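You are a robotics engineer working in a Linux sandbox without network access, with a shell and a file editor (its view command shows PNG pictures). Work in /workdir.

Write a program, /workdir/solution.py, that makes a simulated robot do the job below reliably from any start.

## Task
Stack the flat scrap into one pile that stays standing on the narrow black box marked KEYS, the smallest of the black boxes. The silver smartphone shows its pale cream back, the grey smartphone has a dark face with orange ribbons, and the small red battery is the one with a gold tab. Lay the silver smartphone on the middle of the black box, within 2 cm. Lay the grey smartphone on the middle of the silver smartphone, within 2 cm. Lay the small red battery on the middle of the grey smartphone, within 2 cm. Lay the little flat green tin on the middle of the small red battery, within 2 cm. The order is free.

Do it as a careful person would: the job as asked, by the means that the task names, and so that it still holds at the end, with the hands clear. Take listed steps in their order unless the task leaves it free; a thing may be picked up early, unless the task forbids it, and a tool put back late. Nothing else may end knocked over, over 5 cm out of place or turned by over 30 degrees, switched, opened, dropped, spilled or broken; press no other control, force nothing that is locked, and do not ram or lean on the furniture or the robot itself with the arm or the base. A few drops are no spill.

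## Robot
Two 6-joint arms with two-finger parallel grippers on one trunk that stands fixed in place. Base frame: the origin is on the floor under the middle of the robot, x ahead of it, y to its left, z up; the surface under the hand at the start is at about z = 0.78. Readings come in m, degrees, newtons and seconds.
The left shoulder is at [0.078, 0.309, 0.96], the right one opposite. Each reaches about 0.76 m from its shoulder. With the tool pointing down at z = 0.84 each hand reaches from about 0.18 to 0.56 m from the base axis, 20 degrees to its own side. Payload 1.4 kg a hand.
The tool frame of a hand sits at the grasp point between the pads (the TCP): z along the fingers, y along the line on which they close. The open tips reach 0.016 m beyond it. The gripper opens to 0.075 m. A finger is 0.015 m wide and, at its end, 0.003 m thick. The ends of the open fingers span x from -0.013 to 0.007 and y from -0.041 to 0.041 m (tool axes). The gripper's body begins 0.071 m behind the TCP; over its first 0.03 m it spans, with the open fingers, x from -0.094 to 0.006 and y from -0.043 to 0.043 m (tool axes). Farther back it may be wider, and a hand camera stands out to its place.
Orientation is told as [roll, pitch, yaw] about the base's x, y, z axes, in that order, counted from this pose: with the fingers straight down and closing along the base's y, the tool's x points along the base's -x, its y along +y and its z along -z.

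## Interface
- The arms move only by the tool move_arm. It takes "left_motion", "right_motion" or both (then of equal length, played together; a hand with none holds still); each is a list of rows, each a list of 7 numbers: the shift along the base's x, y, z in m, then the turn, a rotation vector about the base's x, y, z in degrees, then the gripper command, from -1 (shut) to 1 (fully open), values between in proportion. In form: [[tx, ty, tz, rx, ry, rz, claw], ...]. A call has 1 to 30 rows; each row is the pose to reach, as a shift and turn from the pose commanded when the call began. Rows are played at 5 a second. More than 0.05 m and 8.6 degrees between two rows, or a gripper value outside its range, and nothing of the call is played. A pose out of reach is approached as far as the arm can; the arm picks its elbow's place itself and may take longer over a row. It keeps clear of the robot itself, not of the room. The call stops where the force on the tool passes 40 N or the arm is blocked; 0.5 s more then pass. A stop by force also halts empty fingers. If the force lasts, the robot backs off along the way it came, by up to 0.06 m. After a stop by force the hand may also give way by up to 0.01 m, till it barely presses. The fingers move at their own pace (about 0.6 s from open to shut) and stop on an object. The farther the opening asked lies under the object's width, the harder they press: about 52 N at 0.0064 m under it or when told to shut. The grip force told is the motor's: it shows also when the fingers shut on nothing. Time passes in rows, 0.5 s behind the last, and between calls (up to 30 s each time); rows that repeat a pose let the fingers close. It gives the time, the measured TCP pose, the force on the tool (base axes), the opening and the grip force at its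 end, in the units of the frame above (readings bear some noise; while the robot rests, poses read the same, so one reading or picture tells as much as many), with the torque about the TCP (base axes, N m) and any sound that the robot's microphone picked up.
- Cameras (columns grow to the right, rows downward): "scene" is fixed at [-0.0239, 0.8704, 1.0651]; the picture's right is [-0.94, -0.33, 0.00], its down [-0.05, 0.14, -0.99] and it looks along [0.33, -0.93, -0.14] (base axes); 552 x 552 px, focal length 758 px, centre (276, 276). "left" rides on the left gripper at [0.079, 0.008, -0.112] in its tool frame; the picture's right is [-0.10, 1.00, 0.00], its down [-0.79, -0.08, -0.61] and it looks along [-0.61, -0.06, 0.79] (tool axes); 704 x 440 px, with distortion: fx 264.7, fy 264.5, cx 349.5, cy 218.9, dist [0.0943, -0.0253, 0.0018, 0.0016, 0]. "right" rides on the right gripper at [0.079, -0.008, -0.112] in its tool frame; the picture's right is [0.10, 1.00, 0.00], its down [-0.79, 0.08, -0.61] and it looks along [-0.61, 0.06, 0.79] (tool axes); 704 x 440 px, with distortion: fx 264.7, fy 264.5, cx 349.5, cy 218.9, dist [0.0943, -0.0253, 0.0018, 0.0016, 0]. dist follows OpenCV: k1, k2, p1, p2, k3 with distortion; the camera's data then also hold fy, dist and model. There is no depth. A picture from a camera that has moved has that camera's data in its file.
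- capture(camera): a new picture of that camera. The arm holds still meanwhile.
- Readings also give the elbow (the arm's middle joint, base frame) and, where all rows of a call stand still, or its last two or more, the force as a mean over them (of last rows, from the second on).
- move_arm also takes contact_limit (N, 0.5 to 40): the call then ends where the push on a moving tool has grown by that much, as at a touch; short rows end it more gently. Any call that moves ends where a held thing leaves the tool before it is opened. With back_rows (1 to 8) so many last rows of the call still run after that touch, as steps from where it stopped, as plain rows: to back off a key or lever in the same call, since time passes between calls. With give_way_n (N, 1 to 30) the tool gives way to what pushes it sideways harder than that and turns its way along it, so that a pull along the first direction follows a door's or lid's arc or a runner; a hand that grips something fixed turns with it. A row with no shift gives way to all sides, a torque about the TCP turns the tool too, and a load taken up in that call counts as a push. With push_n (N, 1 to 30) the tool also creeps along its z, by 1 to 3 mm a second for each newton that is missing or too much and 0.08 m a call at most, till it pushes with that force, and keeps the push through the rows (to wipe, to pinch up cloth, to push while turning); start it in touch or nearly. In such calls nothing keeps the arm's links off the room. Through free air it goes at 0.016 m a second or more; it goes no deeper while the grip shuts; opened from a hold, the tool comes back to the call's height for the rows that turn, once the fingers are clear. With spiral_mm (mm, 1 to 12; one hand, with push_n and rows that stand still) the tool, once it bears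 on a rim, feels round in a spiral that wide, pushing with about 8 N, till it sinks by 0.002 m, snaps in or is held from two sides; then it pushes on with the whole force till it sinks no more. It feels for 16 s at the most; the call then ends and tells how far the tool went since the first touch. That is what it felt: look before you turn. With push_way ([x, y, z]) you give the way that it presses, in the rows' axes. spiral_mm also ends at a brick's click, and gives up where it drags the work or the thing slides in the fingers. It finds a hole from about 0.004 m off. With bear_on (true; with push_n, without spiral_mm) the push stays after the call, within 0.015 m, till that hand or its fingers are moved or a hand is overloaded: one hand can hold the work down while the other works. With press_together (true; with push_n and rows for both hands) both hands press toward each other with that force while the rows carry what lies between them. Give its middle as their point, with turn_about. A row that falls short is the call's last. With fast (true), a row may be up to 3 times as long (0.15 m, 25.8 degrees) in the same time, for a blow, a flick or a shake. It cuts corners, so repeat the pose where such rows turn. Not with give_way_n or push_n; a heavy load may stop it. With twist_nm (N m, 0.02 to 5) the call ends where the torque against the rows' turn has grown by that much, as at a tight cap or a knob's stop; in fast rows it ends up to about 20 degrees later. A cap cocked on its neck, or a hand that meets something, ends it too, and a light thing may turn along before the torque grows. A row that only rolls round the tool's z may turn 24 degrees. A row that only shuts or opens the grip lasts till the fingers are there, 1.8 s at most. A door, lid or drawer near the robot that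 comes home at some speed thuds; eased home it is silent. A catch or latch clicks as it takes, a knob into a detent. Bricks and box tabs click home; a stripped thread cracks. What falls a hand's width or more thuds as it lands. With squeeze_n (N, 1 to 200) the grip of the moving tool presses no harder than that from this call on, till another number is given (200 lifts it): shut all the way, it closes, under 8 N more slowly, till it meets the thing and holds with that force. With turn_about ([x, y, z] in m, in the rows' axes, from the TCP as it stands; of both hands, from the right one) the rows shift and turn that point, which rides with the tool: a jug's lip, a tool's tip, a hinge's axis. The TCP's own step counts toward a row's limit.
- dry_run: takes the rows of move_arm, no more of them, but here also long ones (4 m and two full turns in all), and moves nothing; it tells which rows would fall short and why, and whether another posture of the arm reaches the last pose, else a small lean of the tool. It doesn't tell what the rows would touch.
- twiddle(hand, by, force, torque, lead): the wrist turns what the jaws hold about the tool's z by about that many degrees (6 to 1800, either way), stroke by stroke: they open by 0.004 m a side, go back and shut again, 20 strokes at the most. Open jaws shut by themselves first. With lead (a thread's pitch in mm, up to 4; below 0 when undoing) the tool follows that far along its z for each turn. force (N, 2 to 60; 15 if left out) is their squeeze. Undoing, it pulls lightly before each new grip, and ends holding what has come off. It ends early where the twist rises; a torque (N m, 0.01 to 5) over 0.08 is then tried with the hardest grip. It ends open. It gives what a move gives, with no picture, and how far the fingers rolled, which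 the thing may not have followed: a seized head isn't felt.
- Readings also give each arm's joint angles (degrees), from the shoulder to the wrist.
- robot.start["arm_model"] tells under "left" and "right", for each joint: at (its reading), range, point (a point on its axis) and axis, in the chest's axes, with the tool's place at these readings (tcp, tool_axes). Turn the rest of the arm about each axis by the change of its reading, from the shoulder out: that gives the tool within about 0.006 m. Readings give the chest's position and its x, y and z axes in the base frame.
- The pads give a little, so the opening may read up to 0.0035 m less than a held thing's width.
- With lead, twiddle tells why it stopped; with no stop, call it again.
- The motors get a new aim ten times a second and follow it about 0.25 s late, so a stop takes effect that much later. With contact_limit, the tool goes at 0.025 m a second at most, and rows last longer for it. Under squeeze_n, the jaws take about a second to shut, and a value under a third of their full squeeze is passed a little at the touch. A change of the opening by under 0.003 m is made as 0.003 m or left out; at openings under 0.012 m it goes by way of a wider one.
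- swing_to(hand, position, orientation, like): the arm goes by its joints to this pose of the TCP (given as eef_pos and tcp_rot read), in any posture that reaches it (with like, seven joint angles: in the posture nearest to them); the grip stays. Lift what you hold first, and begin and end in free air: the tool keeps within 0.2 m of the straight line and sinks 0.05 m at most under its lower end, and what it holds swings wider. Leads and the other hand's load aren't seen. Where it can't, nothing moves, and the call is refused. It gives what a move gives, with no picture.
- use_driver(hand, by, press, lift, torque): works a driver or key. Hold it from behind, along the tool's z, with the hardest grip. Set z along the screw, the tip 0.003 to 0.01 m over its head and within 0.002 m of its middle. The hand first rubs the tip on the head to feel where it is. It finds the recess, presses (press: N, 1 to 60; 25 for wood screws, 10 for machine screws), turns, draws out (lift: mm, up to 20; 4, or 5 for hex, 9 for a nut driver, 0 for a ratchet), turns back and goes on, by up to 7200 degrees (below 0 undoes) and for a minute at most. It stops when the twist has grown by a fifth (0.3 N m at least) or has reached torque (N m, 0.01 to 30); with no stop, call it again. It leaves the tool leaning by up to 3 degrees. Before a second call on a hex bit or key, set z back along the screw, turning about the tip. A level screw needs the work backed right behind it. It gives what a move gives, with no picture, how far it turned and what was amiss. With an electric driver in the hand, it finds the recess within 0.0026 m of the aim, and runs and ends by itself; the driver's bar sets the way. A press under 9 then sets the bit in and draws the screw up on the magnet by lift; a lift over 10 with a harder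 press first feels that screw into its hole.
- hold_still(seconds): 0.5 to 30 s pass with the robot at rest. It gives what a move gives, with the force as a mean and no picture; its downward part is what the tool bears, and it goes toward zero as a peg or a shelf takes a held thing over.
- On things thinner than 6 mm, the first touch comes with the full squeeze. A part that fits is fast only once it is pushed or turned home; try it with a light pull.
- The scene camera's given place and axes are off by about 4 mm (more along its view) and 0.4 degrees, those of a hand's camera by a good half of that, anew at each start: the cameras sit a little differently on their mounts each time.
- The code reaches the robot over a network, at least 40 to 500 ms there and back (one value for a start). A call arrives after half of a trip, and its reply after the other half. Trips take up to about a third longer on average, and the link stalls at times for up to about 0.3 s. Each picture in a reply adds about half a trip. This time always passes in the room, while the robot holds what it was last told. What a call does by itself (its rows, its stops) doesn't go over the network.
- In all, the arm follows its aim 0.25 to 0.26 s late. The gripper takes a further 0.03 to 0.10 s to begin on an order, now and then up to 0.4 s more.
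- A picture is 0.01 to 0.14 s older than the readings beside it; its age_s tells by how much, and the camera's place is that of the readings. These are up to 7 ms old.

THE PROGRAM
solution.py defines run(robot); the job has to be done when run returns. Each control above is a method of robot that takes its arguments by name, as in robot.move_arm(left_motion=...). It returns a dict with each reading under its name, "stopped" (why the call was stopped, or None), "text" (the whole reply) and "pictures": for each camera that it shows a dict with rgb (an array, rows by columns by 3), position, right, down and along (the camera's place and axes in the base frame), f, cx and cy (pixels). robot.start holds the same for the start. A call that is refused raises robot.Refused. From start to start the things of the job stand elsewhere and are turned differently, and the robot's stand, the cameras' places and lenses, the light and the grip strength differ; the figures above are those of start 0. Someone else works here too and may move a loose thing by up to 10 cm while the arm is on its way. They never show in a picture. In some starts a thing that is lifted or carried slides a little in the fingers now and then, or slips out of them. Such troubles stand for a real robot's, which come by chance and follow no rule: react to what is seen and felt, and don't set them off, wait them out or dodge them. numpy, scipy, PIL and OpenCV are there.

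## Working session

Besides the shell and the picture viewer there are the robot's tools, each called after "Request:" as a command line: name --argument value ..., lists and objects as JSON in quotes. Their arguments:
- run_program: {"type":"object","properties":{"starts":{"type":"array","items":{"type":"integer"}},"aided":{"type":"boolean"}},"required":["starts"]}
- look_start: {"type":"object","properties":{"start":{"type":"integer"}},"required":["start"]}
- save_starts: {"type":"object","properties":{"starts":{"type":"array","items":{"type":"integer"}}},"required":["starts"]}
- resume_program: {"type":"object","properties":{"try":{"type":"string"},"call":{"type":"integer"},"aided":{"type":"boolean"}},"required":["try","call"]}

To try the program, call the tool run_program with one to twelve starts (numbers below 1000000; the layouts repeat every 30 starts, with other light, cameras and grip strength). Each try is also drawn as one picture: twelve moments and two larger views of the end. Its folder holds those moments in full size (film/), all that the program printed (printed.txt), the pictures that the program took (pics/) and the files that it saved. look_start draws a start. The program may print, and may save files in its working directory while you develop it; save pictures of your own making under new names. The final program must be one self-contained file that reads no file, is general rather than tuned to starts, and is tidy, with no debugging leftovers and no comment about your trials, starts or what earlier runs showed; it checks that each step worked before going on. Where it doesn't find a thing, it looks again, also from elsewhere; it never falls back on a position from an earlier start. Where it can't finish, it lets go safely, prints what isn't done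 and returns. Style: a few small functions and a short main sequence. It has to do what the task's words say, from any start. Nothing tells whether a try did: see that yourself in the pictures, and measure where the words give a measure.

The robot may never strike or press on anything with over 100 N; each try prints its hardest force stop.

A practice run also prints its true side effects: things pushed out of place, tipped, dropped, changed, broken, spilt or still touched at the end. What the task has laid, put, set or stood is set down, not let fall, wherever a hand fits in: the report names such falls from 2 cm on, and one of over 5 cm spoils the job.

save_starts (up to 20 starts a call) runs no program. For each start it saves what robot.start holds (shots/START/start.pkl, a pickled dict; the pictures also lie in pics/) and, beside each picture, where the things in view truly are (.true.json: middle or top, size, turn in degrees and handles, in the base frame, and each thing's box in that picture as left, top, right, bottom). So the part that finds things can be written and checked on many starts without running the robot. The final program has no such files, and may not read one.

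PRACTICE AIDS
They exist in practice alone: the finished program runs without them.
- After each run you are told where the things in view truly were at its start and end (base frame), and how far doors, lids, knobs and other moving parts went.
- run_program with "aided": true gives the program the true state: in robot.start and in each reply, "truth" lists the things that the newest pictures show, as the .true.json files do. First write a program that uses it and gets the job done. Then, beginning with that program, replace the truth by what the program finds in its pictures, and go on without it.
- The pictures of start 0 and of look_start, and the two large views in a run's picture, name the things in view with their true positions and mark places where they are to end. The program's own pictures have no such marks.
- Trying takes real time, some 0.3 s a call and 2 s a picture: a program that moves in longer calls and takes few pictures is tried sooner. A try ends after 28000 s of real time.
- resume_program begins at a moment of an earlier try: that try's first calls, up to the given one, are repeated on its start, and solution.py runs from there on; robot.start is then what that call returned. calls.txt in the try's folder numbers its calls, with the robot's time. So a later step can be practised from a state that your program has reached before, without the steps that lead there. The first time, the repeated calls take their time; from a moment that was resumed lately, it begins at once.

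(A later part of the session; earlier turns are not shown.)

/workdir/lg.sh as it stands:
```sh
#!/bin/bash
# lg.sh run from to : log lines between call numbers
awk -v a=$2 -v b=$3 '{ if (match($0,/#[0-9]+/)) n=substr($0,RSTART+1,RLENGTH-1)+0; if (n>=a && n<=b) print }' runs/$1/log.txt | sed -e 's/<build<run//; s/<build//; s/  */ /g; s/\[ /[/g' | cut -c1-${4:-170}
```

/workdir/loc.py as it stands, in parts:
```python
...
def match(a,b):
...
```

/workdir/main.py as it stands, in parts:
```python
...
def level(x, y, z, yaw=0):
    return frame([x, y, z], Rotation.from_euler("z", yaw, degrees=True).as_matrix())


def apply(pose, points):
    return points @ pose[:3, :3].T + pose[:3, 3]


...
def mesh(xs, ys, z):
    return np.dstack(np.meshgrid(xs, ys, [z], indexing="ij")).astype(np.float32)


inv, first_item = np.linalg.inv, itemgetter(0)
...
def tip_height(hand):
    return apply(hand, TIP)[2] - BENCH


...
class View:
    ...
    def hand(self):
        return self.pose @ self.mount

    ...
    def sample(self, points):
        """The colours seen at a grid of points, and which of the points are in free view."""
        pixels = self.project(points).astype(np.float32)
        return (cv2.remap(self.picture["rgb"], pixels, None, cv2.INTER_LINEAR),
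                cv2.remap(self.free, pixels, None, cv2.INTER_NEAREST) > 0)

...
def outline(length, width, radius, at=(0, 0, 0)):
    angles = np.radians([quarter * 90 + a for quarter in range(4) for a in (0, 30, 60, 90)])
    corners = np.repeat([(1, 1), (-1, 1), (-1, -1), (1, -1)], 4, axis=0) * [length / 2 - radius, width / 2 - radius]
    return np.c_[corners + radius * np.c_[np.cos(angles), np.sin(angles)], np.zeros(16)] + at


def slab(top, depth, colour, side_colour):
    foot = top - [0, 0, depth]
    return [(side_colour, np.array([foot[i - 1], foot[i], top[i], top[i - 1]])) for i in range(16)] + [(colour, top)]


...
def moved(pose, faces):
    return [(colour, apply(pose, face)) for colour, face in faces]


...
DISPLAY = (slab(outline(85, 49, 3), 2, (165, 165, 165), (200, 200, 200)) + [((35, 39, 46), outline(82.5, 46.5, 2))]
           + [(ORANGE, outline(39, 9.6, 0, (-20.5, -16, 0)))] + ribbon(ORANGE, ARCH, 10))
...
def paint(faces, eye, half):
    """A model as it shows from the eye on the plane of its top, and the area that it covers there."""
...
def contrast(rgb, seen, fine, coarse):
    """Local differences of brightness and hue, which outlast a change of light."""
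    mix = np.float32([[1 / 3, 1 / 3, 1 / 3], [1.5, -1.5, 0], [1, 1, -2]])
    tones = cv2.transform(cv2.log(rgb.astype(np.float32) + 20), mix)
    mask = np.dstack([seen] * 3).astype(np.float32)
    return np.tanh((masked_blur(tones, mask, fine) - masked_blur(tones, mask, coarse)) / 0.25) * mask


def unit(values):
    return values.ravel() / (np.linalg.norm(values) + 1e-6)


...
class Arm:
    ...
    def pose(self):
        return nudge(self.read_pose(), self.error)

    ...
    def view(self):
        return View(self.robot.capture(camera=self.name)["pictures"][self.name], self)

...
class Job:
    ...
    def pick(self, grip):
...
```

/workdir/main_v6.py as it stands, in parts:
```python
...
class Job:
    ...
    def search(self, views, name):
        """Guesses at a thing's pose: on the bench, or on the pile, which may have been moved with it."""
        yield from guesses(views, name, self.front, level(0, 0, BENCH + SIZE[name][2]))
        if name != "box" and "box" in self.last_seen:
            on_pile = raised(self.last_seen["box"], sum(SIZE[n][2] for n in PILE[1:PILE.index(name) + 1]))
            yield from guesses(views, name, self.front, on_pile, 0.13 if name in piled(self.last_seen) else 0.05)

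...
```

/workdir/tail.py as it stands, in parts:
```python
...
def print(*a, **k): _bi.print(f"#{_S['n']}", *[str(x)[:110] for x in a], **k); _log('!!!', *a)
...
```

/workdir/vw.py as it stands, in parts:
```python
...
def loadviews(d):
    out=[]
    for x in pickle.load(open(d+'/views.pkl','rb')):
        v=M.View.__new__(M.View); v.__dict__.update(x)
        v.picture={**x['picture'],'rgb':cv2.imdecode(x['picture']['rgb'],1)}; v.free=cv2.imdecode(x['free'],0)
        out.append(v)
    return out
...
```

```bash
cd /workdir && export OMP_NUM_THREADS=1 OPENBLAS_NUM_THREADS=1 && python - <<'E'
import re,glob,collections
D=collections.defaultdict(collections.Counter); C=[]
for f in sorted(glob.glob('runs/01*/log.txt')):
    if '016_start11' in f: continue
    name=None; seen=set()
    for l in open(f):
        if l.startswith('PLAN'): name=l.split()[1]
        m=re.search(r'set_opening<pick.* o([\d.]+) g([-\d.]+)',l)
        if m: D[name][round(float(m.group(1))*1e3,1)]+=1
        m=re.match(r'CORRECT (\w+) \[ *0\. +0\. +([-\d.]+) *\]',l)
        if m:
            C.append((m.group(1) in seen,float(m.group(2)),f[5:-8],name)); seen.add(m.group(1))
for n in D: print(n,sorted(D[n].items()))
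for later in (False,True):
    c=sorted(x[1:] for x in C if x[0]==later); print(later,len(c),c[:6],c[-4:])
E
cat > seat.py <<'E'
import sys,glob,time,itertools,numpy as np,cv2,main as M,vw
from main import *
from scipy.optimize import minimize
from multiprocessing import Pool
np.set_printoptions(precision=1,suppress=True,linewidth=200)
BODY=(slab(outline(90, 50, 6, (0, 0, -2.5)), 7, (150, 141, 123), (65, 58, 49))+[((35, 35, 35), outline(87, 47, 5, (0, 0, -2.5)))])
DISP=moved(level(-2.5,0,0,-3),DISPLAY)
def reseat(view,pose):
    half=np.array([72,52])
    grid = mesh(np.arange(-half[0], half[0] + 1), np.arange(-half[1], half[1] + 1), 0) / 1000
    rgb,seen=view.sample(apply(pose,grid)); eye=apply(inv(pose),view.pose[:3,3])*1000
    shown=unit(contrast(rgb,seen,1.5,6))
    def like(p):
        return shown@unit(contrast(paint(moved(level(p[0],p[1],0,p[2]),BODY)+DISP,eye,half)[0],seen,1.5,6))
    base=like((0,0,0))
    best=np.array(max(itertools.product(range(-15,16,5),range(-18,19,3),range(-21,22,7)),key=like),float)
    return base,like(best),best
def one(d):
    out=[]
    for v in vw.loadviews(d):
        f=[x for x in getattr(v,'fits',[]) if x[0]=='grey phone' and x[4].endswith('confirm<pick') and x[3]>0.5]
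        if not f: continue
        if 'start93' in d and v.n>240: break
        x=f[0]; t=time.time()
        b,l,p=reseat(v,x[2])
        out.append(f"{l-b:.3f} {d[5:]} {v.n} z{tip_height(v.hand())*1e3:.0f} comp {x[3]:.2f} base {b:.2f} {p} {time.time()-t:.1f}s")
    return out
if __name__=='__main__':
    with Pool(2) as p:
        for o in p.imap(one,sys.argv[1:]): print(*o,sep='\n',flush=True)
E
timeout 500 python seat.py runs/018_start93 runs/011_* runs/012_* runs/014_* runs/015_* > seat.txt; wc -l seat.txt; sort -r seat.txt | head -32
```

```text
silver [(50.8, 1), (50.9, 1), (51.0, 6), (51.1, 5), (51.2, 24), (51.3, 15), (51.4, 3), (51.5, 1)]
grey [(0.0, 1), (47.6, 2), (47.8, 6), (48.1, 2), (48.9, 2), (49.0, 5), (49.1, 8), (49.2, 11), (49.3, 16), (49.4, 5), (49.5, 1), (49.7, 1)]
battery [(22.3, 1), (22.7, 1), (42.3, 5), (42.4, 13), (42.5, 8), (42.6, 9), (42.7, 2)]
tin [(19.8, 1), (19.9, 2), (20.0, 3), (20.1, 2), (20.3, 1), (27.9, 3), (28.0, 9), (28.1, 11), (28.2, 4), (28.3, 2)]
False 82 [(-4.4, '016_start0', 'silver'), (-3.6, '011_start37', 'grey'), (-3.3, '016_start8', 'silver'), (-3.2, '016_start9', 'grey'), (-3.0, '011_start46', 'silver'), (-2.7, '010_start49', 'grey')] [(4.8, '015_start63', 'silver'), (5.2, '015_start73', 'silver'), (5.2, '018_start75', 'silver'), (5.4, '010_start33', 'silver')]
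True 127 [(-5.9, '018_start93', 'grey'), (-4.7, '018_start75', 'silver'), (-1.4, '018_start77', 'tin'), (-1.2, '018_start93', 'grey'), (-1.1, '011_start46', 'battery'), (-1.0, '010_start43', 'tin')] [(1.2, '018_start93', 'grey'), (1.3, '018_start80', 'tin'), (5.2, '018_start75', 'battery'), (5.2, '018_start93', 'grey')]
95 seat.txt
0.113 018_start93 213 z36 comp 0.70 base 0.68 [  0. -15. -14.] 1.8s
0.102 018_start93 218 z15 comp 0.71 base 0.70 [  0. -15. -14.] 1.7s
0.040 014_start38 209 z16 comp 0.75 base 0.75 [ 0. -3.  7.] 1.8s
0.035 014_start38 206 z35 comp 0.77 base 0.77 [ 0. -3.  7.] 1.7s
0.034 014_start38 201 z77 comp 0.76 base 0.78 [ 0. -3.  7.] 1.9s
0.028 011_start37 107 z80 comp 0.79 base 0.75 [-15.   6. -14.] 2.0s
0.020 014_start45 201 z15 comp 0.78 base 0.77 [ -5.   6. -14.] 2.0s
0.018 014_start45 194 z79 comp 0.77 base 0.77 [-5.  0. -7.] 1.9s
0.015 014_start45 95 z79 comp 0.72 base 0.69 [  0.  -6. -14.] 1.8s
0.013 015_start87 171 z14 comp 0.76 base 0.75 [0. 3. 0.] 2.0s
0.011 014_start45 198 z32 comp 0.79 base 0.78 [-5.  0. -7.] 1.9s
0.010 014_start57 348 z15 comp 0.78 base 0.76 [ 0.  3. -7.] 2.0s
0.009 015_start87 168 z31 comp 0.81 base 0.80 [0. 3. 0.] 2.0s
0.009 014_start57 344 z31 comp 0.81 base 0.79 [ 0.  3. -7.] 2.0s
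0.008 014_start57 339 z78 comp 0.81 base 0.80 [ 0. -3.  0.] 2.0s
0.007 015_start87 163 z79 comp 0.83 base 0.82 [0. 3. 0.] 2.1s
0.006 011_start37 112 z31 comp 0.82 base 0.81 [-10.   0.   0.] 1.8s
0.004 015_start63 105 z14 comp 0.81 base 0.79 [ 0. -3.  0.] 2.0s
0.004 014_start45 145 z81 comp 0.72 base 0.71 [  0.  -6. -14.] 1.8s
0.003 015_start63 97 z74 comp 0.82 base 0.79 [ 0.  0. -7.] 2.0s
0.003 015_start63 102 z35 comp 0.81 base 0.79 [ 0.  0. -7.] 1.9s
0.003 011_start37 115 z14 comp 0.83 base 0.82 [ 0.  0. -7.] 1.9s
0.001 014_start45 151 z15 comp 0.75 base 0.74 [ 0. -3. -7.] 1.9s
0.000 015_start87 35 z14 comp 0.81 base 0.80 [0. 0. 0.] 1.9s
0.000 015_start87 30 z33 comp 0.82 base 0.80 [0. 0. 0.] 2.0s
0.000 015_start87 25 z77 comp 0.82 base 0.80 [0. 0. 0.] 2.1s
0.000 015_start82 97 z16 comp 0.79 base 0.78 [0. 0. 0.] 2.0s
0.000 015_start82 95 z34 comp 0.81 base 0.80 [0. 0. 0.] 1.9s
0.000 015_start82 91 z78 comp 0.79 base 0.79 [0. 0. 0.] 2.0s
0.000 015_start73 108 z12 comp 0.80 base 0.81 [0. 0. 0.] 2.0s
0.000 015_start73 103 z35 comp 0.82 base 0.82 [0. 0. 0.] 2.0s
0.000 015_start73 100 z78 comp 0.81 base 0.82 [0. 0. 0.] 2.1s
```

```bash
cd /workdir && ./lg.sh 018_start75 44 52 170 | head -24; echo ...; ./lg.sh 018_start75 72 135 170 | grep -v -e settle -e 'guess.*s=0.[45]'
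```

```text
 #44 t82.8 l lift<pick n2 ask[0. 0. 4.] got[-0.4 0.1 0.3] rot[0. 0.1 0.1] z0.2 F[0.5, 0.7, -0.8] o0.0512 g58.9
 #45 t83.8 l lift<pick n2 ask[0.4 -0.1 4. ] got[-3.2 0.6 0.8] rot[0.2 0.9 0.1] z0.9 F[1.8, 0.2, -4.1] o0.0512 g58.6
 #46 t84.8 l lift<pick n2 ask[3.6 -0.7 4. ] got[0.6 0.5 2.7] rot[0.2 0.8 -0.2] z3.7 F[0.1, -0.4, -3.7] o0.0512 g58.8
 #47 t85.7 l lift<pick n2 ask[3. -1.2 4. ] got[4.5 -1.1 5.5] rot[0.1 -0.4 0.1] z9.2 F[5.4, 0.4, -3.2] o0.0512 g59.3
LOOK #48 specks 513 change[-0.6 0.4 -0.8 0.1 0.1 0. ] err[-7.3 3.2 -2. -0.9 2.9 0. ] tipz 8.4
 guess silver phone s=0.91 at[336.2 230. 796.5 -89.6 0.2 0.3]
 #49 t89.3 l move<travel<carry n6 ask[0. 0. 38.8] got[-0.8 0.2 36.4] rot[0.1 0.1 -0. ] z44.7 F[0.4, 0.8, -3.3] o0.0512 g58.9
 #50 t92.7 l move<travel<carry n18 ask[12.2 -181. 2.4] got[15.5 -131.4 10.1] rot[-4.1 0.2 21.1] z55.2 F[0.9, 0.7, 0.2] o0.0 g31.1 clock: 92.7
left_eef_pos: [0.3584, 0.0986, 0.8529]
left_tcp_rot: [-4.5, -0.8, 35.9]
left_wrist_force: [0.9, 0.7, 0.2]
left_ft_torque: [0.01, 0.01, 0.01]
left_opening: 0.0
left_gripper_force: 31.1
left_joint angles: [27.2, 24.7, 0.0, 104.1, 46.8, 88.7, 63.1]
left_elbow: [0.176, 0.241, 1.1998]
right_eef_pos: [0.2779, -0.4216, 0.9821]
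right_tcp_rot: [-0.5, -0.1, -0.1]
right_wrist_force: [0.4, 0.8, -0
!!! Setback: the left hand has lost its hold.
 #52 t95.6 l move<travel<park n6 ask[0. 0. 44.8] got[-2.8 1.8 37.7] rot[0.4 0.9 -0. ] z92.9 F[0.1, 0.1, -2.9] o0.004 g0.1
...
 #73 t135.1 l move<travel<survey n12 ask[-158.6 112.5 19. ] got[-153.3 111.9 15.3] rot[0.6 -0.1 -0.3] z180.3 F[2.6, -2.2, 0.7] o0.075 g0.0
 #76 t139.4 l move<travel<park n11 ask[-15.3 180.6 3.7] got[-19.5 182.4 4.5] rot[0.2 0.3 0.2] z184.8 F[-3.2, -2.8, -2.2] o0.075 g0.1
SURVEY 22682 front 0.232
 guess tin s=0.85 at[426. -126.5 786. -109.8 0. 0. ]
 guess battery s=0.68 at[352.9 74.6 785. -98. 0. 0. ]
 FIT locate<find_all<survey battery s=0.69 own[0.1 -0.1 0. 4.8 1.1 0.1] at[352.7 74.5 785. -97.8 1.1 4.8]
 guess battery s=0.68 at[352.9 74.6 785. -98.3 0. 0. ]
 FIT locate<find_all<survey battery s=0.69 own[0.1 -0.2 0.1 4.8 1.2 0.4] at[352.7 74.5 785.1 -97.8 1.1 4.8]
 FIT locate<find_all<survey battery s=0.32 own[2. 2.6 5.2 -18.9 -7. 4.4] at[445.8 -131.5 796.2 75.4 -6.1 -19.3]
 FIT locate<find_all<survey battery s=0.27 own[-0.8 -0.8 -5.1 -21.7 -18.4 0.7] at[271.5 -137.6 789.4 91.9 -17.8 -22.6]
 FIT locate<find_all<survey battery s=0.25 own[-3. -1.5 -7.5 -17.2 -13.9 1.3] at[268.5 -130.9 801.5 92.6 -13.5 -17.7]
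 FIT locate<find_all<survey battery s=0.25 own[0.5 -0.6 1.6 16.2 -0.3 -0.3] at[363.3 -37.4 806.6 -135.2 -0.3 16.2]
 guess grey phone s=0.81 at[310.3 -121.9 789.5 -90.6 0. 0. ]
 guess silver phone s=0.65 at[347.1 130.6 788. -131.3 0. 0. ]
 FIT locate<find_all<survey silver phone s=0.81 own[0.9 -0.5 2.5 7.3 -0.1 -0.4] at[346.1 130.3 790.5 -131.7 -0.1 7.3]
 guess box s=0.73 at[344.7 -23.4 800. 45.1 0. 0. ]
FOUND box [344.7 -23.4 800. 45.1 0. 0. ]
FOUND silver phone [346.1 130.3 790.5 -131.7 -0.1 7.3]
FOUND grey phone [310.3 -121.9 789.5 -90.6 0. 0. ]
FOUND battery [352.9 74.6 785. -98. 0. 0. ]
FOUND tin [426. -126.5 786. -109.8 0. 0. ]
PLAN silver phone left [0. 0. 0.] open 0.074 strain [-3.2 -2.2 -2.5 -0.1] [-0.2 -0.6 -5.6 -2.3] to [344.7 -23.4 808. 15.1 0. 0. ] cpu 1.1
 #78 t172.9 l move<travel<pick n17 ask[32.6 -149.2 -54.9] got[35.4 -148.4 -51.8] rot[-2. 2.9 0.2] z132.8 F[-2.3, 1.9, 0.3] o0.075 g0.0
 #79 t176.9 l move<travel<pick n17 ask[29.8 -150. -58. ] got[28.1 -147.7 -59.8] rot[-0.6 2.9 0. ] z72.8 F[-2.4, 1.6, 0.0] o0.075 g0.1
LOOK #81 specks 1489 change[-3.1 -2. -3.3 -0.3 0.4 -0.1] err[-7.5 7.2 -5.5 1.3 2.9 -0.2] tipz 69.5
 guess silver phone s=0.84 at[346.2 130.2 790.5 -131.5 -0.1 7.3]
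LOOK #84 specks 972 change[0.6 0.3 -0.7 0. 0.1 -0.1] err[-6.9 7.5 -6.2 1.3 3. -0.3] tipz 36.1
 guess silver phone s=0.84 at[346.2 130.2 790.5 -131.4 -0.1 7.3]
LOOK #86 specks 722 change[0.3 0.5 0. -0. -0.1 -0. ] err[-6.5 8. -6.2 1.3 2.9 -0.3] tipz 18.2
 guess silver phone s=0.84 at[346.2 130.1 790.5 -131.4 -0.1 7.3]
 #87 t185.3 l lower<straddle<pick n2 ask[-0.6 0.4 -6. ] got[-0.5 0.7 -6.5] rot[0.1 -0.2 0.1] z11.7 F[0.3, 0.4, 2.2] o0.075 g0.1
 #88 t186.3 l lower<straddle<pick n2 ask[-0.1 -0.3 -3.6] got[-0.5 0.2 -3.3] rot[0.1 0.3 0.1] z8.3 F[-1.1, 0.3, 1.7] o0.075 g0.0
 #89 t187.3 l lower<straddle<pick n2 ask[0.4 -0.5 -2.3] got[0.7 -0.1 -2.6] rot[-0. 0.2 0.1] z5.7 F[-1.2, -0.1, 2.7] o0.075 g0.1
 #90 t188.3 l lower<straddle<pick n2 ask[0. 0. -2.] got[0.3 -0.7 -1.2] rot[0. 0. 0.] z4.5 F[0.0, 1.5, 2.2] o0.075 g0.0
 #91 t189.3 l lower<straddle<pick n2 ask[0. 0. -2.] got[0. 0.1 -0.1] rot[0.1 -0.1 -0. ] z4.4 F[0.0, 0.2, 4.2] o0.075 g0.1
 #92 t190.3 l lower<straddle<pick n2 ask[0. 0. -2.] got[0. 0. -0.2] rot[0. 0. 0.] z4.2 F[-0.5, -0.6, 5.8] o0.075 g0.1
 #93 t191.3 l lower<straddle<pick n2 ask[0. 0. -2.] got[0. 0. -0.2] rot[0. 0. 0.] z4.0 F[-0.9, 0.6, 6.7] o0.075 g0.0
 #94 t192.2 l lower<straddle<pick n2 ask[0. 0. -2.] got[-0.3 0.1 -0.1] rot[0. 0. 0.] z3.9 F[-2.1, 0.8, 8.7] o0.075 g0.0
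 #95 t193.2 l lower<straddle<pick n2 ask[0. 0. 8.] got[0. -0.4 0.8] rot[0. 0. 0.] z4.7 F[0.4, -0.7, 3.2] o0.075 g0.0
CORRECT left [0. 0. -4.7] -> [1.6 -5.8 138.2]
 #96 t195.2 l set_opening<pick n6 ask[0. 0. 0.] got[-0.3 0.4 0. ] rot[0.1 0. -0. ] z0.0 F[2.3, -1.1, 3.7] o0.0512 g58.8
LOOK #97 specks 626 change[-0.2 -0.1 -0.2 0. -0. -0.1] err[-6.7 7.9 -11.1 1.3 2.9 -0.4] tipz -0.2
 FIT pick silver phone s=0.85 own[0. -0.7 0. -0. 0. -0.4] at[345.6 130.5 790.4 -131.8 -0.1 7.3]
CORRECT left [-0.2 0.2 -0. ] -> [1.3 -5.8 138.2]
 #98 t196.9 l lift<pick n2 ask[0. 0. 4.] got[0. -0.1 0.3] rot[-0. 0. -0.1] z0.1 F[2.0, -1.2, -0.3] o0.0512 g59.0
 #99 t197.9 l lift<pick n2 ask[0. 0.1 4. ] got[-2.3 1.8 -0.2] rot[0.4 0.5 -0.1] z-0.2 F[-0.9, 1.0, -1.6] o0.0512 g58.7
 #100 t198.8 l lift<pick n2 ask[2.3 -1.7 4. ] got[-0.3 0.6 1.4] rot[0.5 0.6 -0. ] z1.2 F[0.1, -0.1, -3.2] o0.0512 g58.1
 #101 t199.9 l lift<pick n2 ask[2.6 -2.3 4. ] got[2.2 -1.5 3. ] rot[0.3 0.6 0.1] z4.2 F[2.4, -2.8, -5.0] o0.0512 g59.1
 #102 t200.9 l lift<pick n2 ask[0.4 -0.8 4. ] got[1.8 -2.1 5.4] rot[-0.3 -0.2 0.1] z9.7 F[1.8, -0.4, -2.2] o0.0512 g58.6
LOOK #103 specks 680 change[-0.6 -0.1 -0.6 -0. 0.1 0. ] err[-7.6 7.9 -11.8 1.3 3.1 -0.4] tipz 9.0
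 guess silver phone s=0.84 at[346.5 129.2 799.7 -131.7 -0.3 7.6]
 #104 t204.7 l move<travel<carry n6 ask[0. 0. 38.9] got[-1.5 1.3 35.7] rot[0.2 0.2 -0. ] z44.7 F[0.6, 1.4, -3.4] o0.0512 g59.1
 #105 t209.1 l move<travel<carry n19 ask[9.6 -30.9 1.6] got[12.4 -35.8 10. ] rot[4.5 -0.3 -0.7] z55.2 F[-1.9, 0.4, -0.5] o0.0512 g58.7
 #106 t213.4 l move<travel<carry n19 ask[6.7 -26. -6.7] got[8.9 -25.8 -6.4] rot[4.2 1.2 0.3] z48.3 F[-0.9, 0.3, -1.1] o0.0512 g59.0
LOOK #108 specks 1094 change[2.4 -0.9 5.3 -0.3 -0.3 0.1] err[-5.2 7. -6.4 1. 2.7 -0.3] tipz 53.5
 guess silver phone s=0.91 at[363.8 66.3 844.2 15.4 -0.2 4. ]
 guess box s=0.77 at[344.8 -23. 800. 45.5 0. 0. ]
 #109 t217.1 l move<travel<carry n6 ask[-19.1 -88.9 -7.2] got[-18.9 -85.3 -7.7] rot[0.1 -0. 0.5] z45.8 F[0.2, 0.7, -1.9] o0.0512 g59.2
LOOK #115 specks 817 change[1.9 4.6 -2.4 0.8 -0. 0.2] err[-3.3 11.5 -8.8 1.8 2.7 -0.1] tipz 33.0
 guess silver phone s=0.91 at[346.3 -19.1 823.7 15.8 -0.1 0.9]
LOOK #118 specks 788 change[-0. 0.5 -0.6 0.1 0. 0. ] err[-3.3 12. -9.5 2. 2.7 -0. ] tipz 29.6
 guess silver phone s=0.91 at[345.6 -22.3 820.4 15.5 -0.2 0.2]
 #119 t226.8 l lower<place n2 ask[-0.8 -0.7 -5. ] got[-1.6 -1.1 -3.9] rot[0. -0.1 -0. ] z25.7 F[4.9, -3.1, -1.4] o0.0512 g59.5
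 #120 t227.8 l lower<place n2 ask[0.8 0.4 -3.4] got[0.4 0.3 -1.2] rot[0.1 -0.2 -0. ] z24.5 F[-0.5, 0.9, -1.3] o0.0512 g58.0
 #121 t228.8 l lower<place n2 ask[0.4 0.1 -2.9] got[1. -1.5 -1.9] rot[-0.7 -0.1 0.2] z22.6 F[-0.7, -1.2, 0.1] o0.0512 g59.1
 #122 t229.8 l lower<place n2 ask[-0.6 1.6 -2.2] got[-3.1 2.9 -4.3] rot[0.1 0.7 -0.1] z18.4 F[-3.7, 3.0, -0.8] o0.0512 g58.7
 #123 t230.8 l lower<place n2 ask[0. 0. -2.] got[0. -0.1 -0.5] rot[-0. 0.1 0. ] z17.9 F[-4.3, 3.6, -1.1] o0.0512 g59.1
 #124 t231.8 l lower<place n2 ask[0. 0. -2.] got[1. -0.7 -0.9] rot[-0.2 -0.3 -0. ] z17.0 F[-0.9, 0.8, 0.4] o0.0512 g58.7
 #125 t232.8 l lower<place n2 ask[0. 0. -2.] got[0. 0. -0.2] rot[0. 0. 0.] z16.8 F[-1.9, 0.4, 1.1] o0.0512 g59.2
 #126 t233.8 l lower<place n2 ask[0. 0. -2.] got[0.2 0.1 -0.2] rot[0. 0. 0.] z16.6 F[-1.4, 1.3, 1.4] o0.0512 g58.9
 #127 t234.8 l lower<place n2 ask[0. 0. 4.] got[-0.5 -0.2 0.3] rot[0.1 0. -0.1] z16.9 F[-2.3, 2.8, 0.9] o0.0512 g58.8
 #128 t235.8 l lift<let_go<place n2 ask[0. 0. 1.2] got[0.3 0.3 0. ] rot[0. 0. 0.] z16.9 F[-1.8, 1.0, 0.5] o0.0512 g58.5
 #129 t236.8 l lift<let_go<place n2 ask[-0.3 -0.3 1.2] got[-0.3 -0.1 0.1] rot[0. 0. 0.] z17.0 F[-1.3, 1.1, -0.2] o0.0512 g59.2
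 #130 t237.8 l lift<let_go<place n2 ask[0. -0.2 1.2] got[-0.5 -0.4 0.5] rot[0.1 0. -0.1] z17.5 F[-0.5, 1.2, 0.0] o0.0512 g58.5
 #131 t238.8 l lift<let_go<place n2 ask[0.5 0.2 1.2] got[-0.3 0.5 0. ] rot[0.3 0.2 0. ] z17.5 F[-2.1, 2.5, -1.2] o0.0512 g58.7
 #132 t239.8 l lift<let_go<place n2 ask[0.8 -0.3 1.2] got[0.7 -0.1 0.2] rot[0.2 0.1 -0. ] z17.7 F[-1.6, 2.6, -1.7] o0.0512 g58.5
 #133 t241.8 l set_opening<let_go<place n6 ask[0. 0. 0.] got[0.1 -0.2 0.1] rot[-0.1 -0. 0. ] z17.8 F[0.1, 0.5, -1.1] o0.0653 g0.0
 #134 t242.8 l lift<let_go<place n2 ask[0. 0. 4.] got[-0.8 1.1 1.5] rot[0.3 0.3 0. ] z19.3 F[-1.6, 1.2, -1.5] o0.0653 g0.0
 #135 t243.9 l lift<let_go<place n2 ask[0.8 -1.1 4. ] got[1.4 -0.8 3.3] rot[0.1 0.1 0.1] z22.6 F[5.4, -4.8, -1.8] o0.0653 g0.0
```

```bash
cd /workdir && ls && wc -l main.py && cat main.py | head -420
```

```text
arch.py
crop.py
crops.py
crops2.py
data.py
det.py
fault.py
fing.py
gtest.py
kin.py
lg.sh
loc.py
log.txt
main.py
main_v1.py
main_v2.py
main_v3.py
main_v4.py
main_v5.py
main_v6.py
main_v7.py
mc.py
mc.txt
mkfault.py
mv.py
pics
plan_new.txt
plan_old.txt
plantest.py
prep.py
runs
seat.py
seat.txt
shots
solution.py
st.py
start0
summ.py
tail.py
tune_grey.py
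v1.png
viz
vptest.py
vw.py
wtest.py
927 main.py
"""Stacks two phones, a battery and a tin on the narrow black box.

The arms' readings are off by degrees, so every hand picture is located against the wood grain of
the bench, and the things are found in it by fitting small painted models of them.
Poses are 4 x 4 matrices in the base frame; a thing's pose is that of the middle of its top face.
"""
import contextlib
import functools
import itertools
from dataclasses import dataclass, replace
from operator import itemgetter

import cv2
import numpy as np
from scipy.interpolate import interp1d
from scipy.optimize import least_squares
from scipy.spatial.transform import Rotation

BENCH = 0.78
PILE = ["box", "silver phone", "grey phone", "battery", "tin"]
SIZE = {"box": (0.056, 0.024, 0.020), "silver phone": (0.094, 0.052, 0.008),
        "grey phone": (0.090, 0.050, 0.0095), "battery": (0.044, 0.024, 0.005), "tin": (0.029, 0.021, 0.006)}
BELOW = dict(zip(PILE[1:], PILE))
SHIFT = {"battery": (0.011, -0.002)}  # off the middle, clear of the grey phone's arched ribbon
LEEWAY = {"silver phone": 0.007, "grey phone": 0.008, "battery": 0.017, "tin": 0.008}  # from the middle
FAINT, SEEN, PLAIN = 0.25, 0.5, 0.68  # likeness that will do for a thing felt in the hand, for any, and beyond doubt


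class Setback(Exception):
    """A step did not go as planned."""


# ---------------------------------------------------------------- geometry

def frame(position, turn=np.eye(3)):
    pose = np.eye(4)
    pose[:3, :3], pose[:3, 3] = turn, position
    return pose


def level(x, y, z, yaw=0):
    return frame([x, y, z], Rotation.from_euler("z", yaw, degrees=True).as_matrix())


def apply(pose, points):
    return points @ pose[:3, :3].T + pose[:3, 3]


def nudge(pose, step):
    """The pose shifted by step[:3] and turned by the rotation vector step[3:]."""
    return frame(pose[:3, 3] + step[:3], Rotation.from_rotvec(step[3:]).as_matrix() @ pose[:3, :3])


def offset(pose, origin):
    """The step that nudges origin to pose."""
    turn = Rotation.from_matrix(pose[:3, :3] @ origin[:3, :3].T)
    return np.r_[pose[:3, 3] - origin[:3, 3], turn.as_rotvec()]


def raised(pose, height):
    return level(0, 0, height) @ pose


def apart(a, b):
    return np.linalg.norm(a[:2, 3] - b[:2, 3])


def differ(a, b):
    step = offset(a, b)
    return np.linalg.norm(step[:3]) > 0.008 or np.linalg.norm(step[3:]) > 0.15


def mesh(xs, ys, z):
    return np.dstack(np.meshgrid(xs, ys, [z], indexing="ij")).astype(np.float32)


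inv, first_item = np.linalg.inv, itemgetter(0)


# ---------------------------------------------------------------- the hand's shape

DOWN = np.diag([-1.0, 1.0, -1.0])
WIDE = 0.075
TIP = np.array([0.007, 0, 0.016])
FINGER = [(0.016, -0.004, 0.003), (-0.004, -0.024, 0.005), (-0.022, -0.044, 0.009),
          (-0.042, -0.094, 0.022), (-0.071, -0.094, 0.024)]  # z, x of the back edge, thickness


def hand_pose(position, yaw=0, lean=0, roll=0):
    return frame(position, Rotation.from_euler("ZYX", [yaw, -lean, roll], degrees=True).as_matrix() @ DOWN)


def finger_points(opening, side):
    zs = np.linspace(FINGER[-1][0], FINGER[0][0], 23)
    z, back, thick = np.array(FINGER[::-1]).T
    return np.array([(x, side * (opening / 2 + y), h)
                     for h in zs for x in np.linspace(TIP[0], np.interp(h, z, back), 7)
                     for y in (0, np.interp(h, z, thick))])


@functools.cache
def hand_points(opening):
    camera = np.array(list(itertools.product((0.065, 0.093), (-0.022, 0.022), (-0.126, -0.098))))
    return np.vstack([finger_points(opening, -1), finger_points(opening, 1), camera])


def tip_height(hand):
    return apply(hand, TIP)[2] - BENCH


# ---------------------------------------------------------------- locating the pictures

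SIFT = cv2.SIFT_create(2500, contrastThreshold=0.02, enable_precise_upscale=True)
MAP = mesh(np.arange(0.15, 0.75, 0.001), np.arange(-0.55, 0.5, 0.001), BENCH)


def masked_blur(image, mask, sigma):
    return cv2.GaussianBlur(image * mask, None, sigma) / np.maximum(cv2.GaussianBlur(mask, None, sigma), 1e-3)


class View:
    """A hand picture, the pose it was taken from, and the part of it that the hand leaves free."""

    def __init__(self, picture, arm):
        self.picture, self.mount = picture, arm.mount
        self.read, self.pose = arm.read_pose() @ inv(arm.mount), arm.pose() @ inv(arm.mount)
        self.free = np.zeros(picture["rgb"].shape[:2], np.uint8)
        self.free[:int(picture["cy"] + 0.25 * picture["fy"])] = 1
        for side in (-1, 1):
            finger = finger_points(arm.gap(), side)
            for part in (finger[finger[:, 2] > -0.025], finger[finger[:, 2] < -0.02]):
                self.hide(apply(self.hand(), part))
        self.find_grain()

    def hand(self):
        return self.pose @ self.mount

    def project(self, points):
        p = self.picture
        x, y, z = np.moveaxis(apply(inv(self.pose).astype(np.float32), points.astype(np.float32)), -1, 0)
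        x, y = x / np.maximum(z, 1e-3), y / np.maximum(z, 1e-3)
        k1, k2, p1, p2 = map(float, p["dist"][:4])
        r2 = np.minimum(x * x + y * y, 2.6)
        bend = 1 + r2 * (k1 + k2 * r2) + 2 * p1 * y + 2 * p2 * x
        return np.stack([(x * bend + p2 * r2) * p["f"] + p["cx"], (y * bend + p1 * r2) * p["fy"] + p["cy"]], -1)

    def hide(self, points):
        hull = cv2.convexHull(self.project(points).round().astype(np.int32))
        cv2.fillConvexPoly(self.free, hull, 0)
        cv2.polylines(self.free, [hull], True, 0, 9)

    def sample(self, points):
        """The colours seen at a grid of points, and which of the points are in free view."""
        pixels = self.project(points).astype(np.float32)
        return (cv2.remap(self.picture["rgb"], pixels, None, cv2.INTER_LINEAR),
                cv2.remap(self.free, pixels, None, cv2.INTER_NEAREST) > 0)

    def find_grain(self):
        rgb, seen = self.sample(MAP)
        grey = np.log(cv2.cvtColor(rgb, cv2.COLOR_RGB2GRAY).astype(np.float32) + 8)
        grain = (grey - masked_blur(grey, seen.astype(np.float32), 8)) * seen
        grain = np.clip(128 + 400 * grain, 0, 255).astype(np.uint8)
        spots = SIFT.detect(grain, cv2.erode(seen.astype(np.uint8), np.ones((7, 7), np.uint8)))
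        spots = list({spot.pt: spot for spot in spots}.values())
        for spot in spots:
            spot.angle = 0
        spots, self.marks = SIFT.compute(grain, spots)
        places = np.array([(spot.pt[1], spot.pt[0], 0) for spot in spots]).reshape(-1, 3) * 0.001 + MAP[0, 0]
        self.rays = apply(inv(self.pose), places)


def on_bench(camera, rays):
    ways = rays @ camera[:3, :3].T
    return camera[:2, 3] + ways[:, :2] * (BENCH - camera[2, 3]) / ways[:, 2:]


def shared_rays(a, b):
    """The rays of two views that meet the same specks of the bench, or None."""
    if min(len(a.rays), len(b.rays)) < 12:
        return None
    pairs = [p for p, q in cv2.BFMatcher().knnMatch(a.marks, b.marks, 2) if p.distance < 0.8 * q.distance]
    rays_a, rays_b = a.rays[[p.queryIdx for p in pairs]], b.rays[[p.trainIdx for p in pairs]]
    at_a, at_b = on_bench(a.pose, rays_a), on_bench(b.pose, rays_b)
    near = np.flatnonzero(np.linalg.norm(at_a - at_b, axis=1) < 0.09)
    if len(near) < 12:
        return None
    good = near[cv2.findHomography(at_a[near], at_b[near], cv2.RANSAC, 0.0015)[1].ravel() > 0]
    return (rays_a[good], rays_b[good]) if len(good) >= 12 else None


def align(views, fixed=()):
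    """Corrects the views' poses till all agree on the bench. Returns the specks that they share."""
    every = [*views, *fixed]
    links = [(i, j, rays) for i in range(len(views)) for j in range(i + 1, len(every))
             if (rays := shared_rays(every[i], every[j]))]
    if not links:
        return np.zeros((0, 2))
    doubt = np.tile([0.004] * 3 + [0.07] * 3, len(views))

    def misfit(steps):
        poses = [nudge(v.read, s) for v, s in zip(views, steps.reshape(-1, 6))] + [v.pose for v in fixed]
        gaps = [(on_bench(poses[i], a) - on_bench(poses[j], b)) / (poses[i][2, 3] + poses[j][2, 3] - 2 * BENCH)
                for i, j, (a, b) in links]
        return np.r_[steps / doubt, np.vstack(gaps).ravel() / 0.0015]

    first = np.concatenate([offset(v.pose, v.read) for v in views])
    steps = first + least_squares(lambda more: misfit(first + more), 0 * first, loss="soft_l1", x_scale=doubt,
                                  max_nfev=30).x
    for view, step in zip(views, steps.reshape(-1, 6)):
        view.pose = nudge(view.read, step)
    return np.vstack([on_bench(every[i].pose, a) for i, _, (a, _) in links])


# ---------------------------------------------------------------- the things' looks (millimetres)

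def outline(length, width, radius, at=(0, 0, 0)):
    angles = np.radians([quarter * 90 + a for quarter in range(4) for a in (0, 30, 60, 90)])
    corners = np.repeat([(1, 1), (-1, 1), (-1, -1), (1, -1)], 4, axis=0) * [length / 2 - radius, width / 2 - radius]
    return np.c_[corners + radius * np.c_[np.cos(angles), np.sin(angles)], np.zeros(16)] + at


def slab(top, depth, colour, side_colour):
    foot = top - [0, 0, depth]
    return [(side_colour, np.array([foot[i - 1], foot[i], top[i], top[i - 1]])) for i in range(16)] + [(colour, top)]


def side_labels(colour, x0, x1, y, z0, z1):
    label = np.array([[x0, -y, z0], [x1, -y, z0], [x1, -y, z1], [x0, -y, z1]], float)
    return [(colour, label), (colour, label * [-1, -1, 1])]


def ribbon(colour, line, width):
    half = np.array([width / 2, 0, 0])
    strips = [np.array([a - half, a + half, b + half, b - half]) for a, b in zip(line, line[1:])]
    return [(colour, face) for strip in strips for face in (strip, strip[::-1])]


def moved(pose, faces):
    return [(colour, apply(pose, face)) for colour, face in faces]


WOOD, ORANGE = (95, 80, 65), (190, 115, 30)
ARCH = np.linspace([-19, -2.5, 0], [-11, 24.5, 0], 9) + np.outer(np.sin(np.linspace(0, np.pi, 9)), [0, 0, 14.5])
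DISPLAY = (slab(outline(85, 49, 3), 2, (165, 165, 165), (200, 200, 200)) + [((35, 39, 46), outline(82.5, 46.5, 2))]
           + [(ORANGE, outline(39, 9.6, 0, (-20.5, -16, 0)))] + ribbon(ORANGE, ARCH, 10))
FACES = {
    "box": slab(outline(56, 24, 0), 20, (62, 64, 70), (26, 27, 30))
    + [((140, 140, 140), outline(18, 5, 0, (-5, 6.5, 0))), ((90, 91, 95), outline(36, 9, 0, (-3, -2.5, 0)))]
    + side_labels((65, 65, 65), -22, 6, 12, -14, -6) + side_labels((110, 110, 115), 12, 24, 12, -16, -4),
    "silver phone": slab(outline(94, 52, 7), 8, (215, 200, 178), (130, 115, 95))
    + [((45, 45, 48), outline(14, 14, 3, (35, 13.5, 0)))],
    "grey phone": slab(outline(90, 50, 6, (0, 0, -2.5)), 7, (150, 141, 123), (65, 58, 49))
    + [((35, 35, 35), outline(87, 47, 5, (0, 0, -2.5)))] + moved(level(-2.5, 0, 0, -3), DISPLAY),
    "battery": slab(outline(44, 24, 0.5), 5, (230, 60, 52), (185, 35, 30))
    + [((215, 190, 190), outline(5.6, 11.5, 0, (16, 4.3, 0))), ((240, 190, 185), outline(4, 16, 0, (-15.7, 0, 0)))],
    "tin": slab(outline(29.5, 21.5, 2.5), 6, (190, 200, 195), (160, 160, 155))
    + [((50, 155, 95), outline(27.5, 19.5, 1.5)), ((190, 205, 200), outline(10, 10, 5))],
}


def paint(faces, eye, half):
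    """A model as it shows from the eye on the plane of its top, and the area that it covers there."""
    rgb = np.full((6 * half[0] + 3, 6 * half[1] + 3, 3), WOOD, np.uint8)
    area = np.zeros(rgb.shape[:2], np.uint8)
    for colour, face in faces:
        flat = eye[:2] + (face[:, :2] - eye[:2]) * eye[2] / (eye[2] - face[:, 2:])
        if cv2.contourArea(flat.astype(np.float32), True) > 0:
            corners = [((flat + half)[:, ::-1] * 3 + 1).round().astype(np.int32)]
            cv2.fillPoly(rgb, corners, colour)
            cv2.fillPoly(area, corners, 1)
    area = cv2.dilate(area[1::3, 1::3], cv2.getStructuringElement(cv2.MORPH_ELLIPSE, (11, 11)))
    return cv2.resize(rgb, area.shape[::-1], interpolation=cv2.INTER_AREA), area > 0


def contrast(rgb, seen, fine, coarse):
    """Local differences of brightness and hue, which outlast a change of light."""
    mix = np.float32([[1 / 3, 1 / 3, 1 / 3], [1.5, -1.5, 0], [1, 1, -2]])
    tones = cv2.transform(cv2.log(rgb.astype(np.float32) + 20), mix)
    mask = np.dstack([seen] * 3).astype(np.float32)
    return np.tanh((masked_blur(tones, mask, fine) - masked_blur(tones, mask, coarse)) / 0.25) * mask


def unit(values):
    return values.ravel() / (np.linalg.norm(values) + 1e-6)


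# ---------------------------------------------------------------- finding the things

LYING, LOOSE = (0, 1, 5), range(6)  # the ways in which a fit may move a model


def fit_once(views, name, pose, ways, blur):
    half = (np.array(SIZE[name][:2]) * 500 + SIZE[name][2] * 1000 + 10).astype(int)
    grid = mesh(np.arange(-half[0], half[0] + 1), np.arange(-half[1], half[1] + 1), 0) / 1000
    steps = np.diag([0.0004] * 3 + [0.015] * 3)[list(ways)]
    parts, wanted = [], []
    for view in views:
        rgb, area = paint(FACES[name], apply(inv(pose), view.pose[:3, 3]) * 1000, half)
        seen = view.sample(apply(pose, grid))[1]
        if (seen & area).sum() > 0.5 * area.sum():
            parts.append((view, seen, seen & area))
            wanted.append(unit(contrast(rgb, seen, *blur)[seen & area]))
    if not parts:
        return 0, pose
    wanted = np.concatenate(wanted)

    def shown(step):
        points = apply(pose @ nudge(np.eye(4), step), grid)
        return np.concatenate([unit(contrast(v.sample(points)[0], seen, *blur)[used]) for v, seen, used in parts])

    for _ in range(5):
        now = shown(np.zeros(6))
        likeness = now @ wanted / len(parts)
        slopes = np.array([shown(step) - shown(-step) for step in steps]).T / 2
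        change = np.clip(np.linalg.lstsq(slopes, wanted / max(likeness, 0.5) - now, rcond=None)[0], -5, 5)
        pose = pose @ nudge(np.eye(4), change @ steps)
        if abs(change).max() < 0.2:
            break
    return likeness, pose


def fit(views, name, pose, ways=LYING):
    """How well a thing's model matches near this pose at best, and where."""
    for blur in (2, 7), (1, 4), (1, 4):
        likeness, pose = fit_once(views, name, pose, ways, blur)
    return likeness, pose


def guesses(views, name, front, near, reach=1):
    """The likeliest few poses of a thing behind the bench's front edge, level with a pose and within reach of it."""
    def summed(image, kernel):
        return cv2.filter2D(image, -1, kernel, borderType=cv2.BORDER_CONSTANT)

    grid = mesh(front + np.arange(0, 0.42, 0.002), np.arange(-0.42, 0.42, 0.002), near[2, 3])
    total, weights = np.zeros(grid.shape, np.float32), np.full(grid.shape[:2], 1e-6, np.float32)
    for view in views:
        rgb, seen = view.sample(grid)
        weight = seen / np.linalg.norm(grid - view.pose[:3, 3], axis=2) ** 3
        total += contrast(rgb, seen, 0.8, 4) * weight[..., None]
        weights += weight
    top = total / weights[..., None]
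    half = np.full(2, 2 * int(np.hypot(*SIZE[name][:2]) * 250 + 4))
    scores = []
    for yaw in range(0, 360, 10):
        rgb, area = paint(moved(level(0, 0, 0, yaw), FACES[name]), np.array([0, 0, 1e4]), half)
        model, area = (contrast(rgb, np.ones_like(area), 1.6, 8) * area[..., None])[::2, ::2], area[::2, ::2]
        match = sum(summed(top[..., c], model[..., c]) for c in range(3))
        energy = summed((top ** 2).sum(2), area.astype(np.float32)) + 0.015 * area.sum()
        scores.append(match / np.linalg.norm(model) / np.sqrt(energy))
    scores = np.array(scores) * (np.linalg.norm(grid - near[:3, 3], axis=2) < reach)
    for _ in range(8):
        k, i, j = np.unravel_index(scores.argmax(), scores.shape)
        scores[np.arange(k - 3, k + 4) % 36, max(i - 5, 0):i + 6, max(j - 5, 0):j + 6] = 0
        yield level(*grid[i, j], 10 * k)


def better(old, new, margin):
    return new if new[0] > old[0] + margin else old


def locate(views, name, searches, least=SEEN):
    """A thing's pose, from one set of guesses after the other till it shows plainly; None if it isn't seen."""
    best = 0, None
    for poses in searches:
        found = max((fit(views, name, pose) for pose in poses), key=first_item)
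        if 0.2 < found[0] < PLAIN:
            found = better(found, fit(views, name, found[1], LOOSE), 0.15)
        best = better(best, found, 0.03)
        if best[0] >= PLAIN:
            break
    return best[1] if best[0] > least else None


# ---------------------------------------------------------------- the arms

class Arm:
    """One arm, commanded in true poses: it keeps the error of its readings as last seen."""

    def __init__(self, robot, name, side):
        self.robot, self.name, self.side = robot, name, side
        self.base = np.array([0.06, 0.3 * side, 0.96])
        self.reply = robot.start
        self.error, self.opening = np.zeros(6), WIDE
        camera = robot.start["pictures"][name]
        axes = Rotation.from_matrix(np.array([camera[k] for k in ("right", "down", "along")]).T).as_matrix()
        self.mount = inv(frame(camera["position"], axes)) @ self.read_pose()  # the hand in its camera's frame

    def read_pose(self):
        roll, pitch, yaw = self.reply[self.name + "_tcp_rot"]
        return hand_pose(self.reply[self.name + "_eef_pos"], yaw, -pitch, roll)

    def pose(self):
        return nudge(self.read_pose(), self.error)

    def gap(self):
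        return self.reply[self.name + "_opening"]

    def view(self):
        return View(self.robot.capture(camera=self.name)["pictures"][self.name], self)

    def correct(self, shift):
        """Takes note that the fingers lie this far from where the hand's camera puts them."""
        self.mount = self.mount @ frame(shift @ self.pose()[:3, :3])
        self.error[:3] += shift

    def strains(self, pose):
        """How near the arm is to full stretch, the wrist's bend, full fold and the wrist's twist; 1 is the limit."""
        pose = nudge(pose, -self.error)
        wrist = apply(pose, np.array([-0.044, 0, -0.166])) - self.base
        radius = np.linalg.norm(wrist[:2])
        out = wrist[:2] / radius
        pitch = np.arctan2(pose[2, 2], pose[:2, 2] @ out)
        r, z = radius - 0.02 - 0.074 * np.cos(pitch), wrist[2] - 0.074 * np.sin(pitch)
        stretch = np.hypot(r, z) / 0.516
        bend = np.degrees(np.arctan2(z, r) - np.arccos(min(stretch, 1)) - pitch)
        twist = np.degrees(np.arccos(np.clip(pose[:3, 0] @ np.r_[out * np.sin(pitch), -np.cos(pitch)], -1, 1)))
        return (stretch - 0.88) / 0.105, (bend - 80) / 19, (0.3 - stretch) / 0.1, (twist - 94) / 15

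    def within_reach(self, pose):
        """The pose, drawn in toward the arm's base as far as the reach needs."""
```

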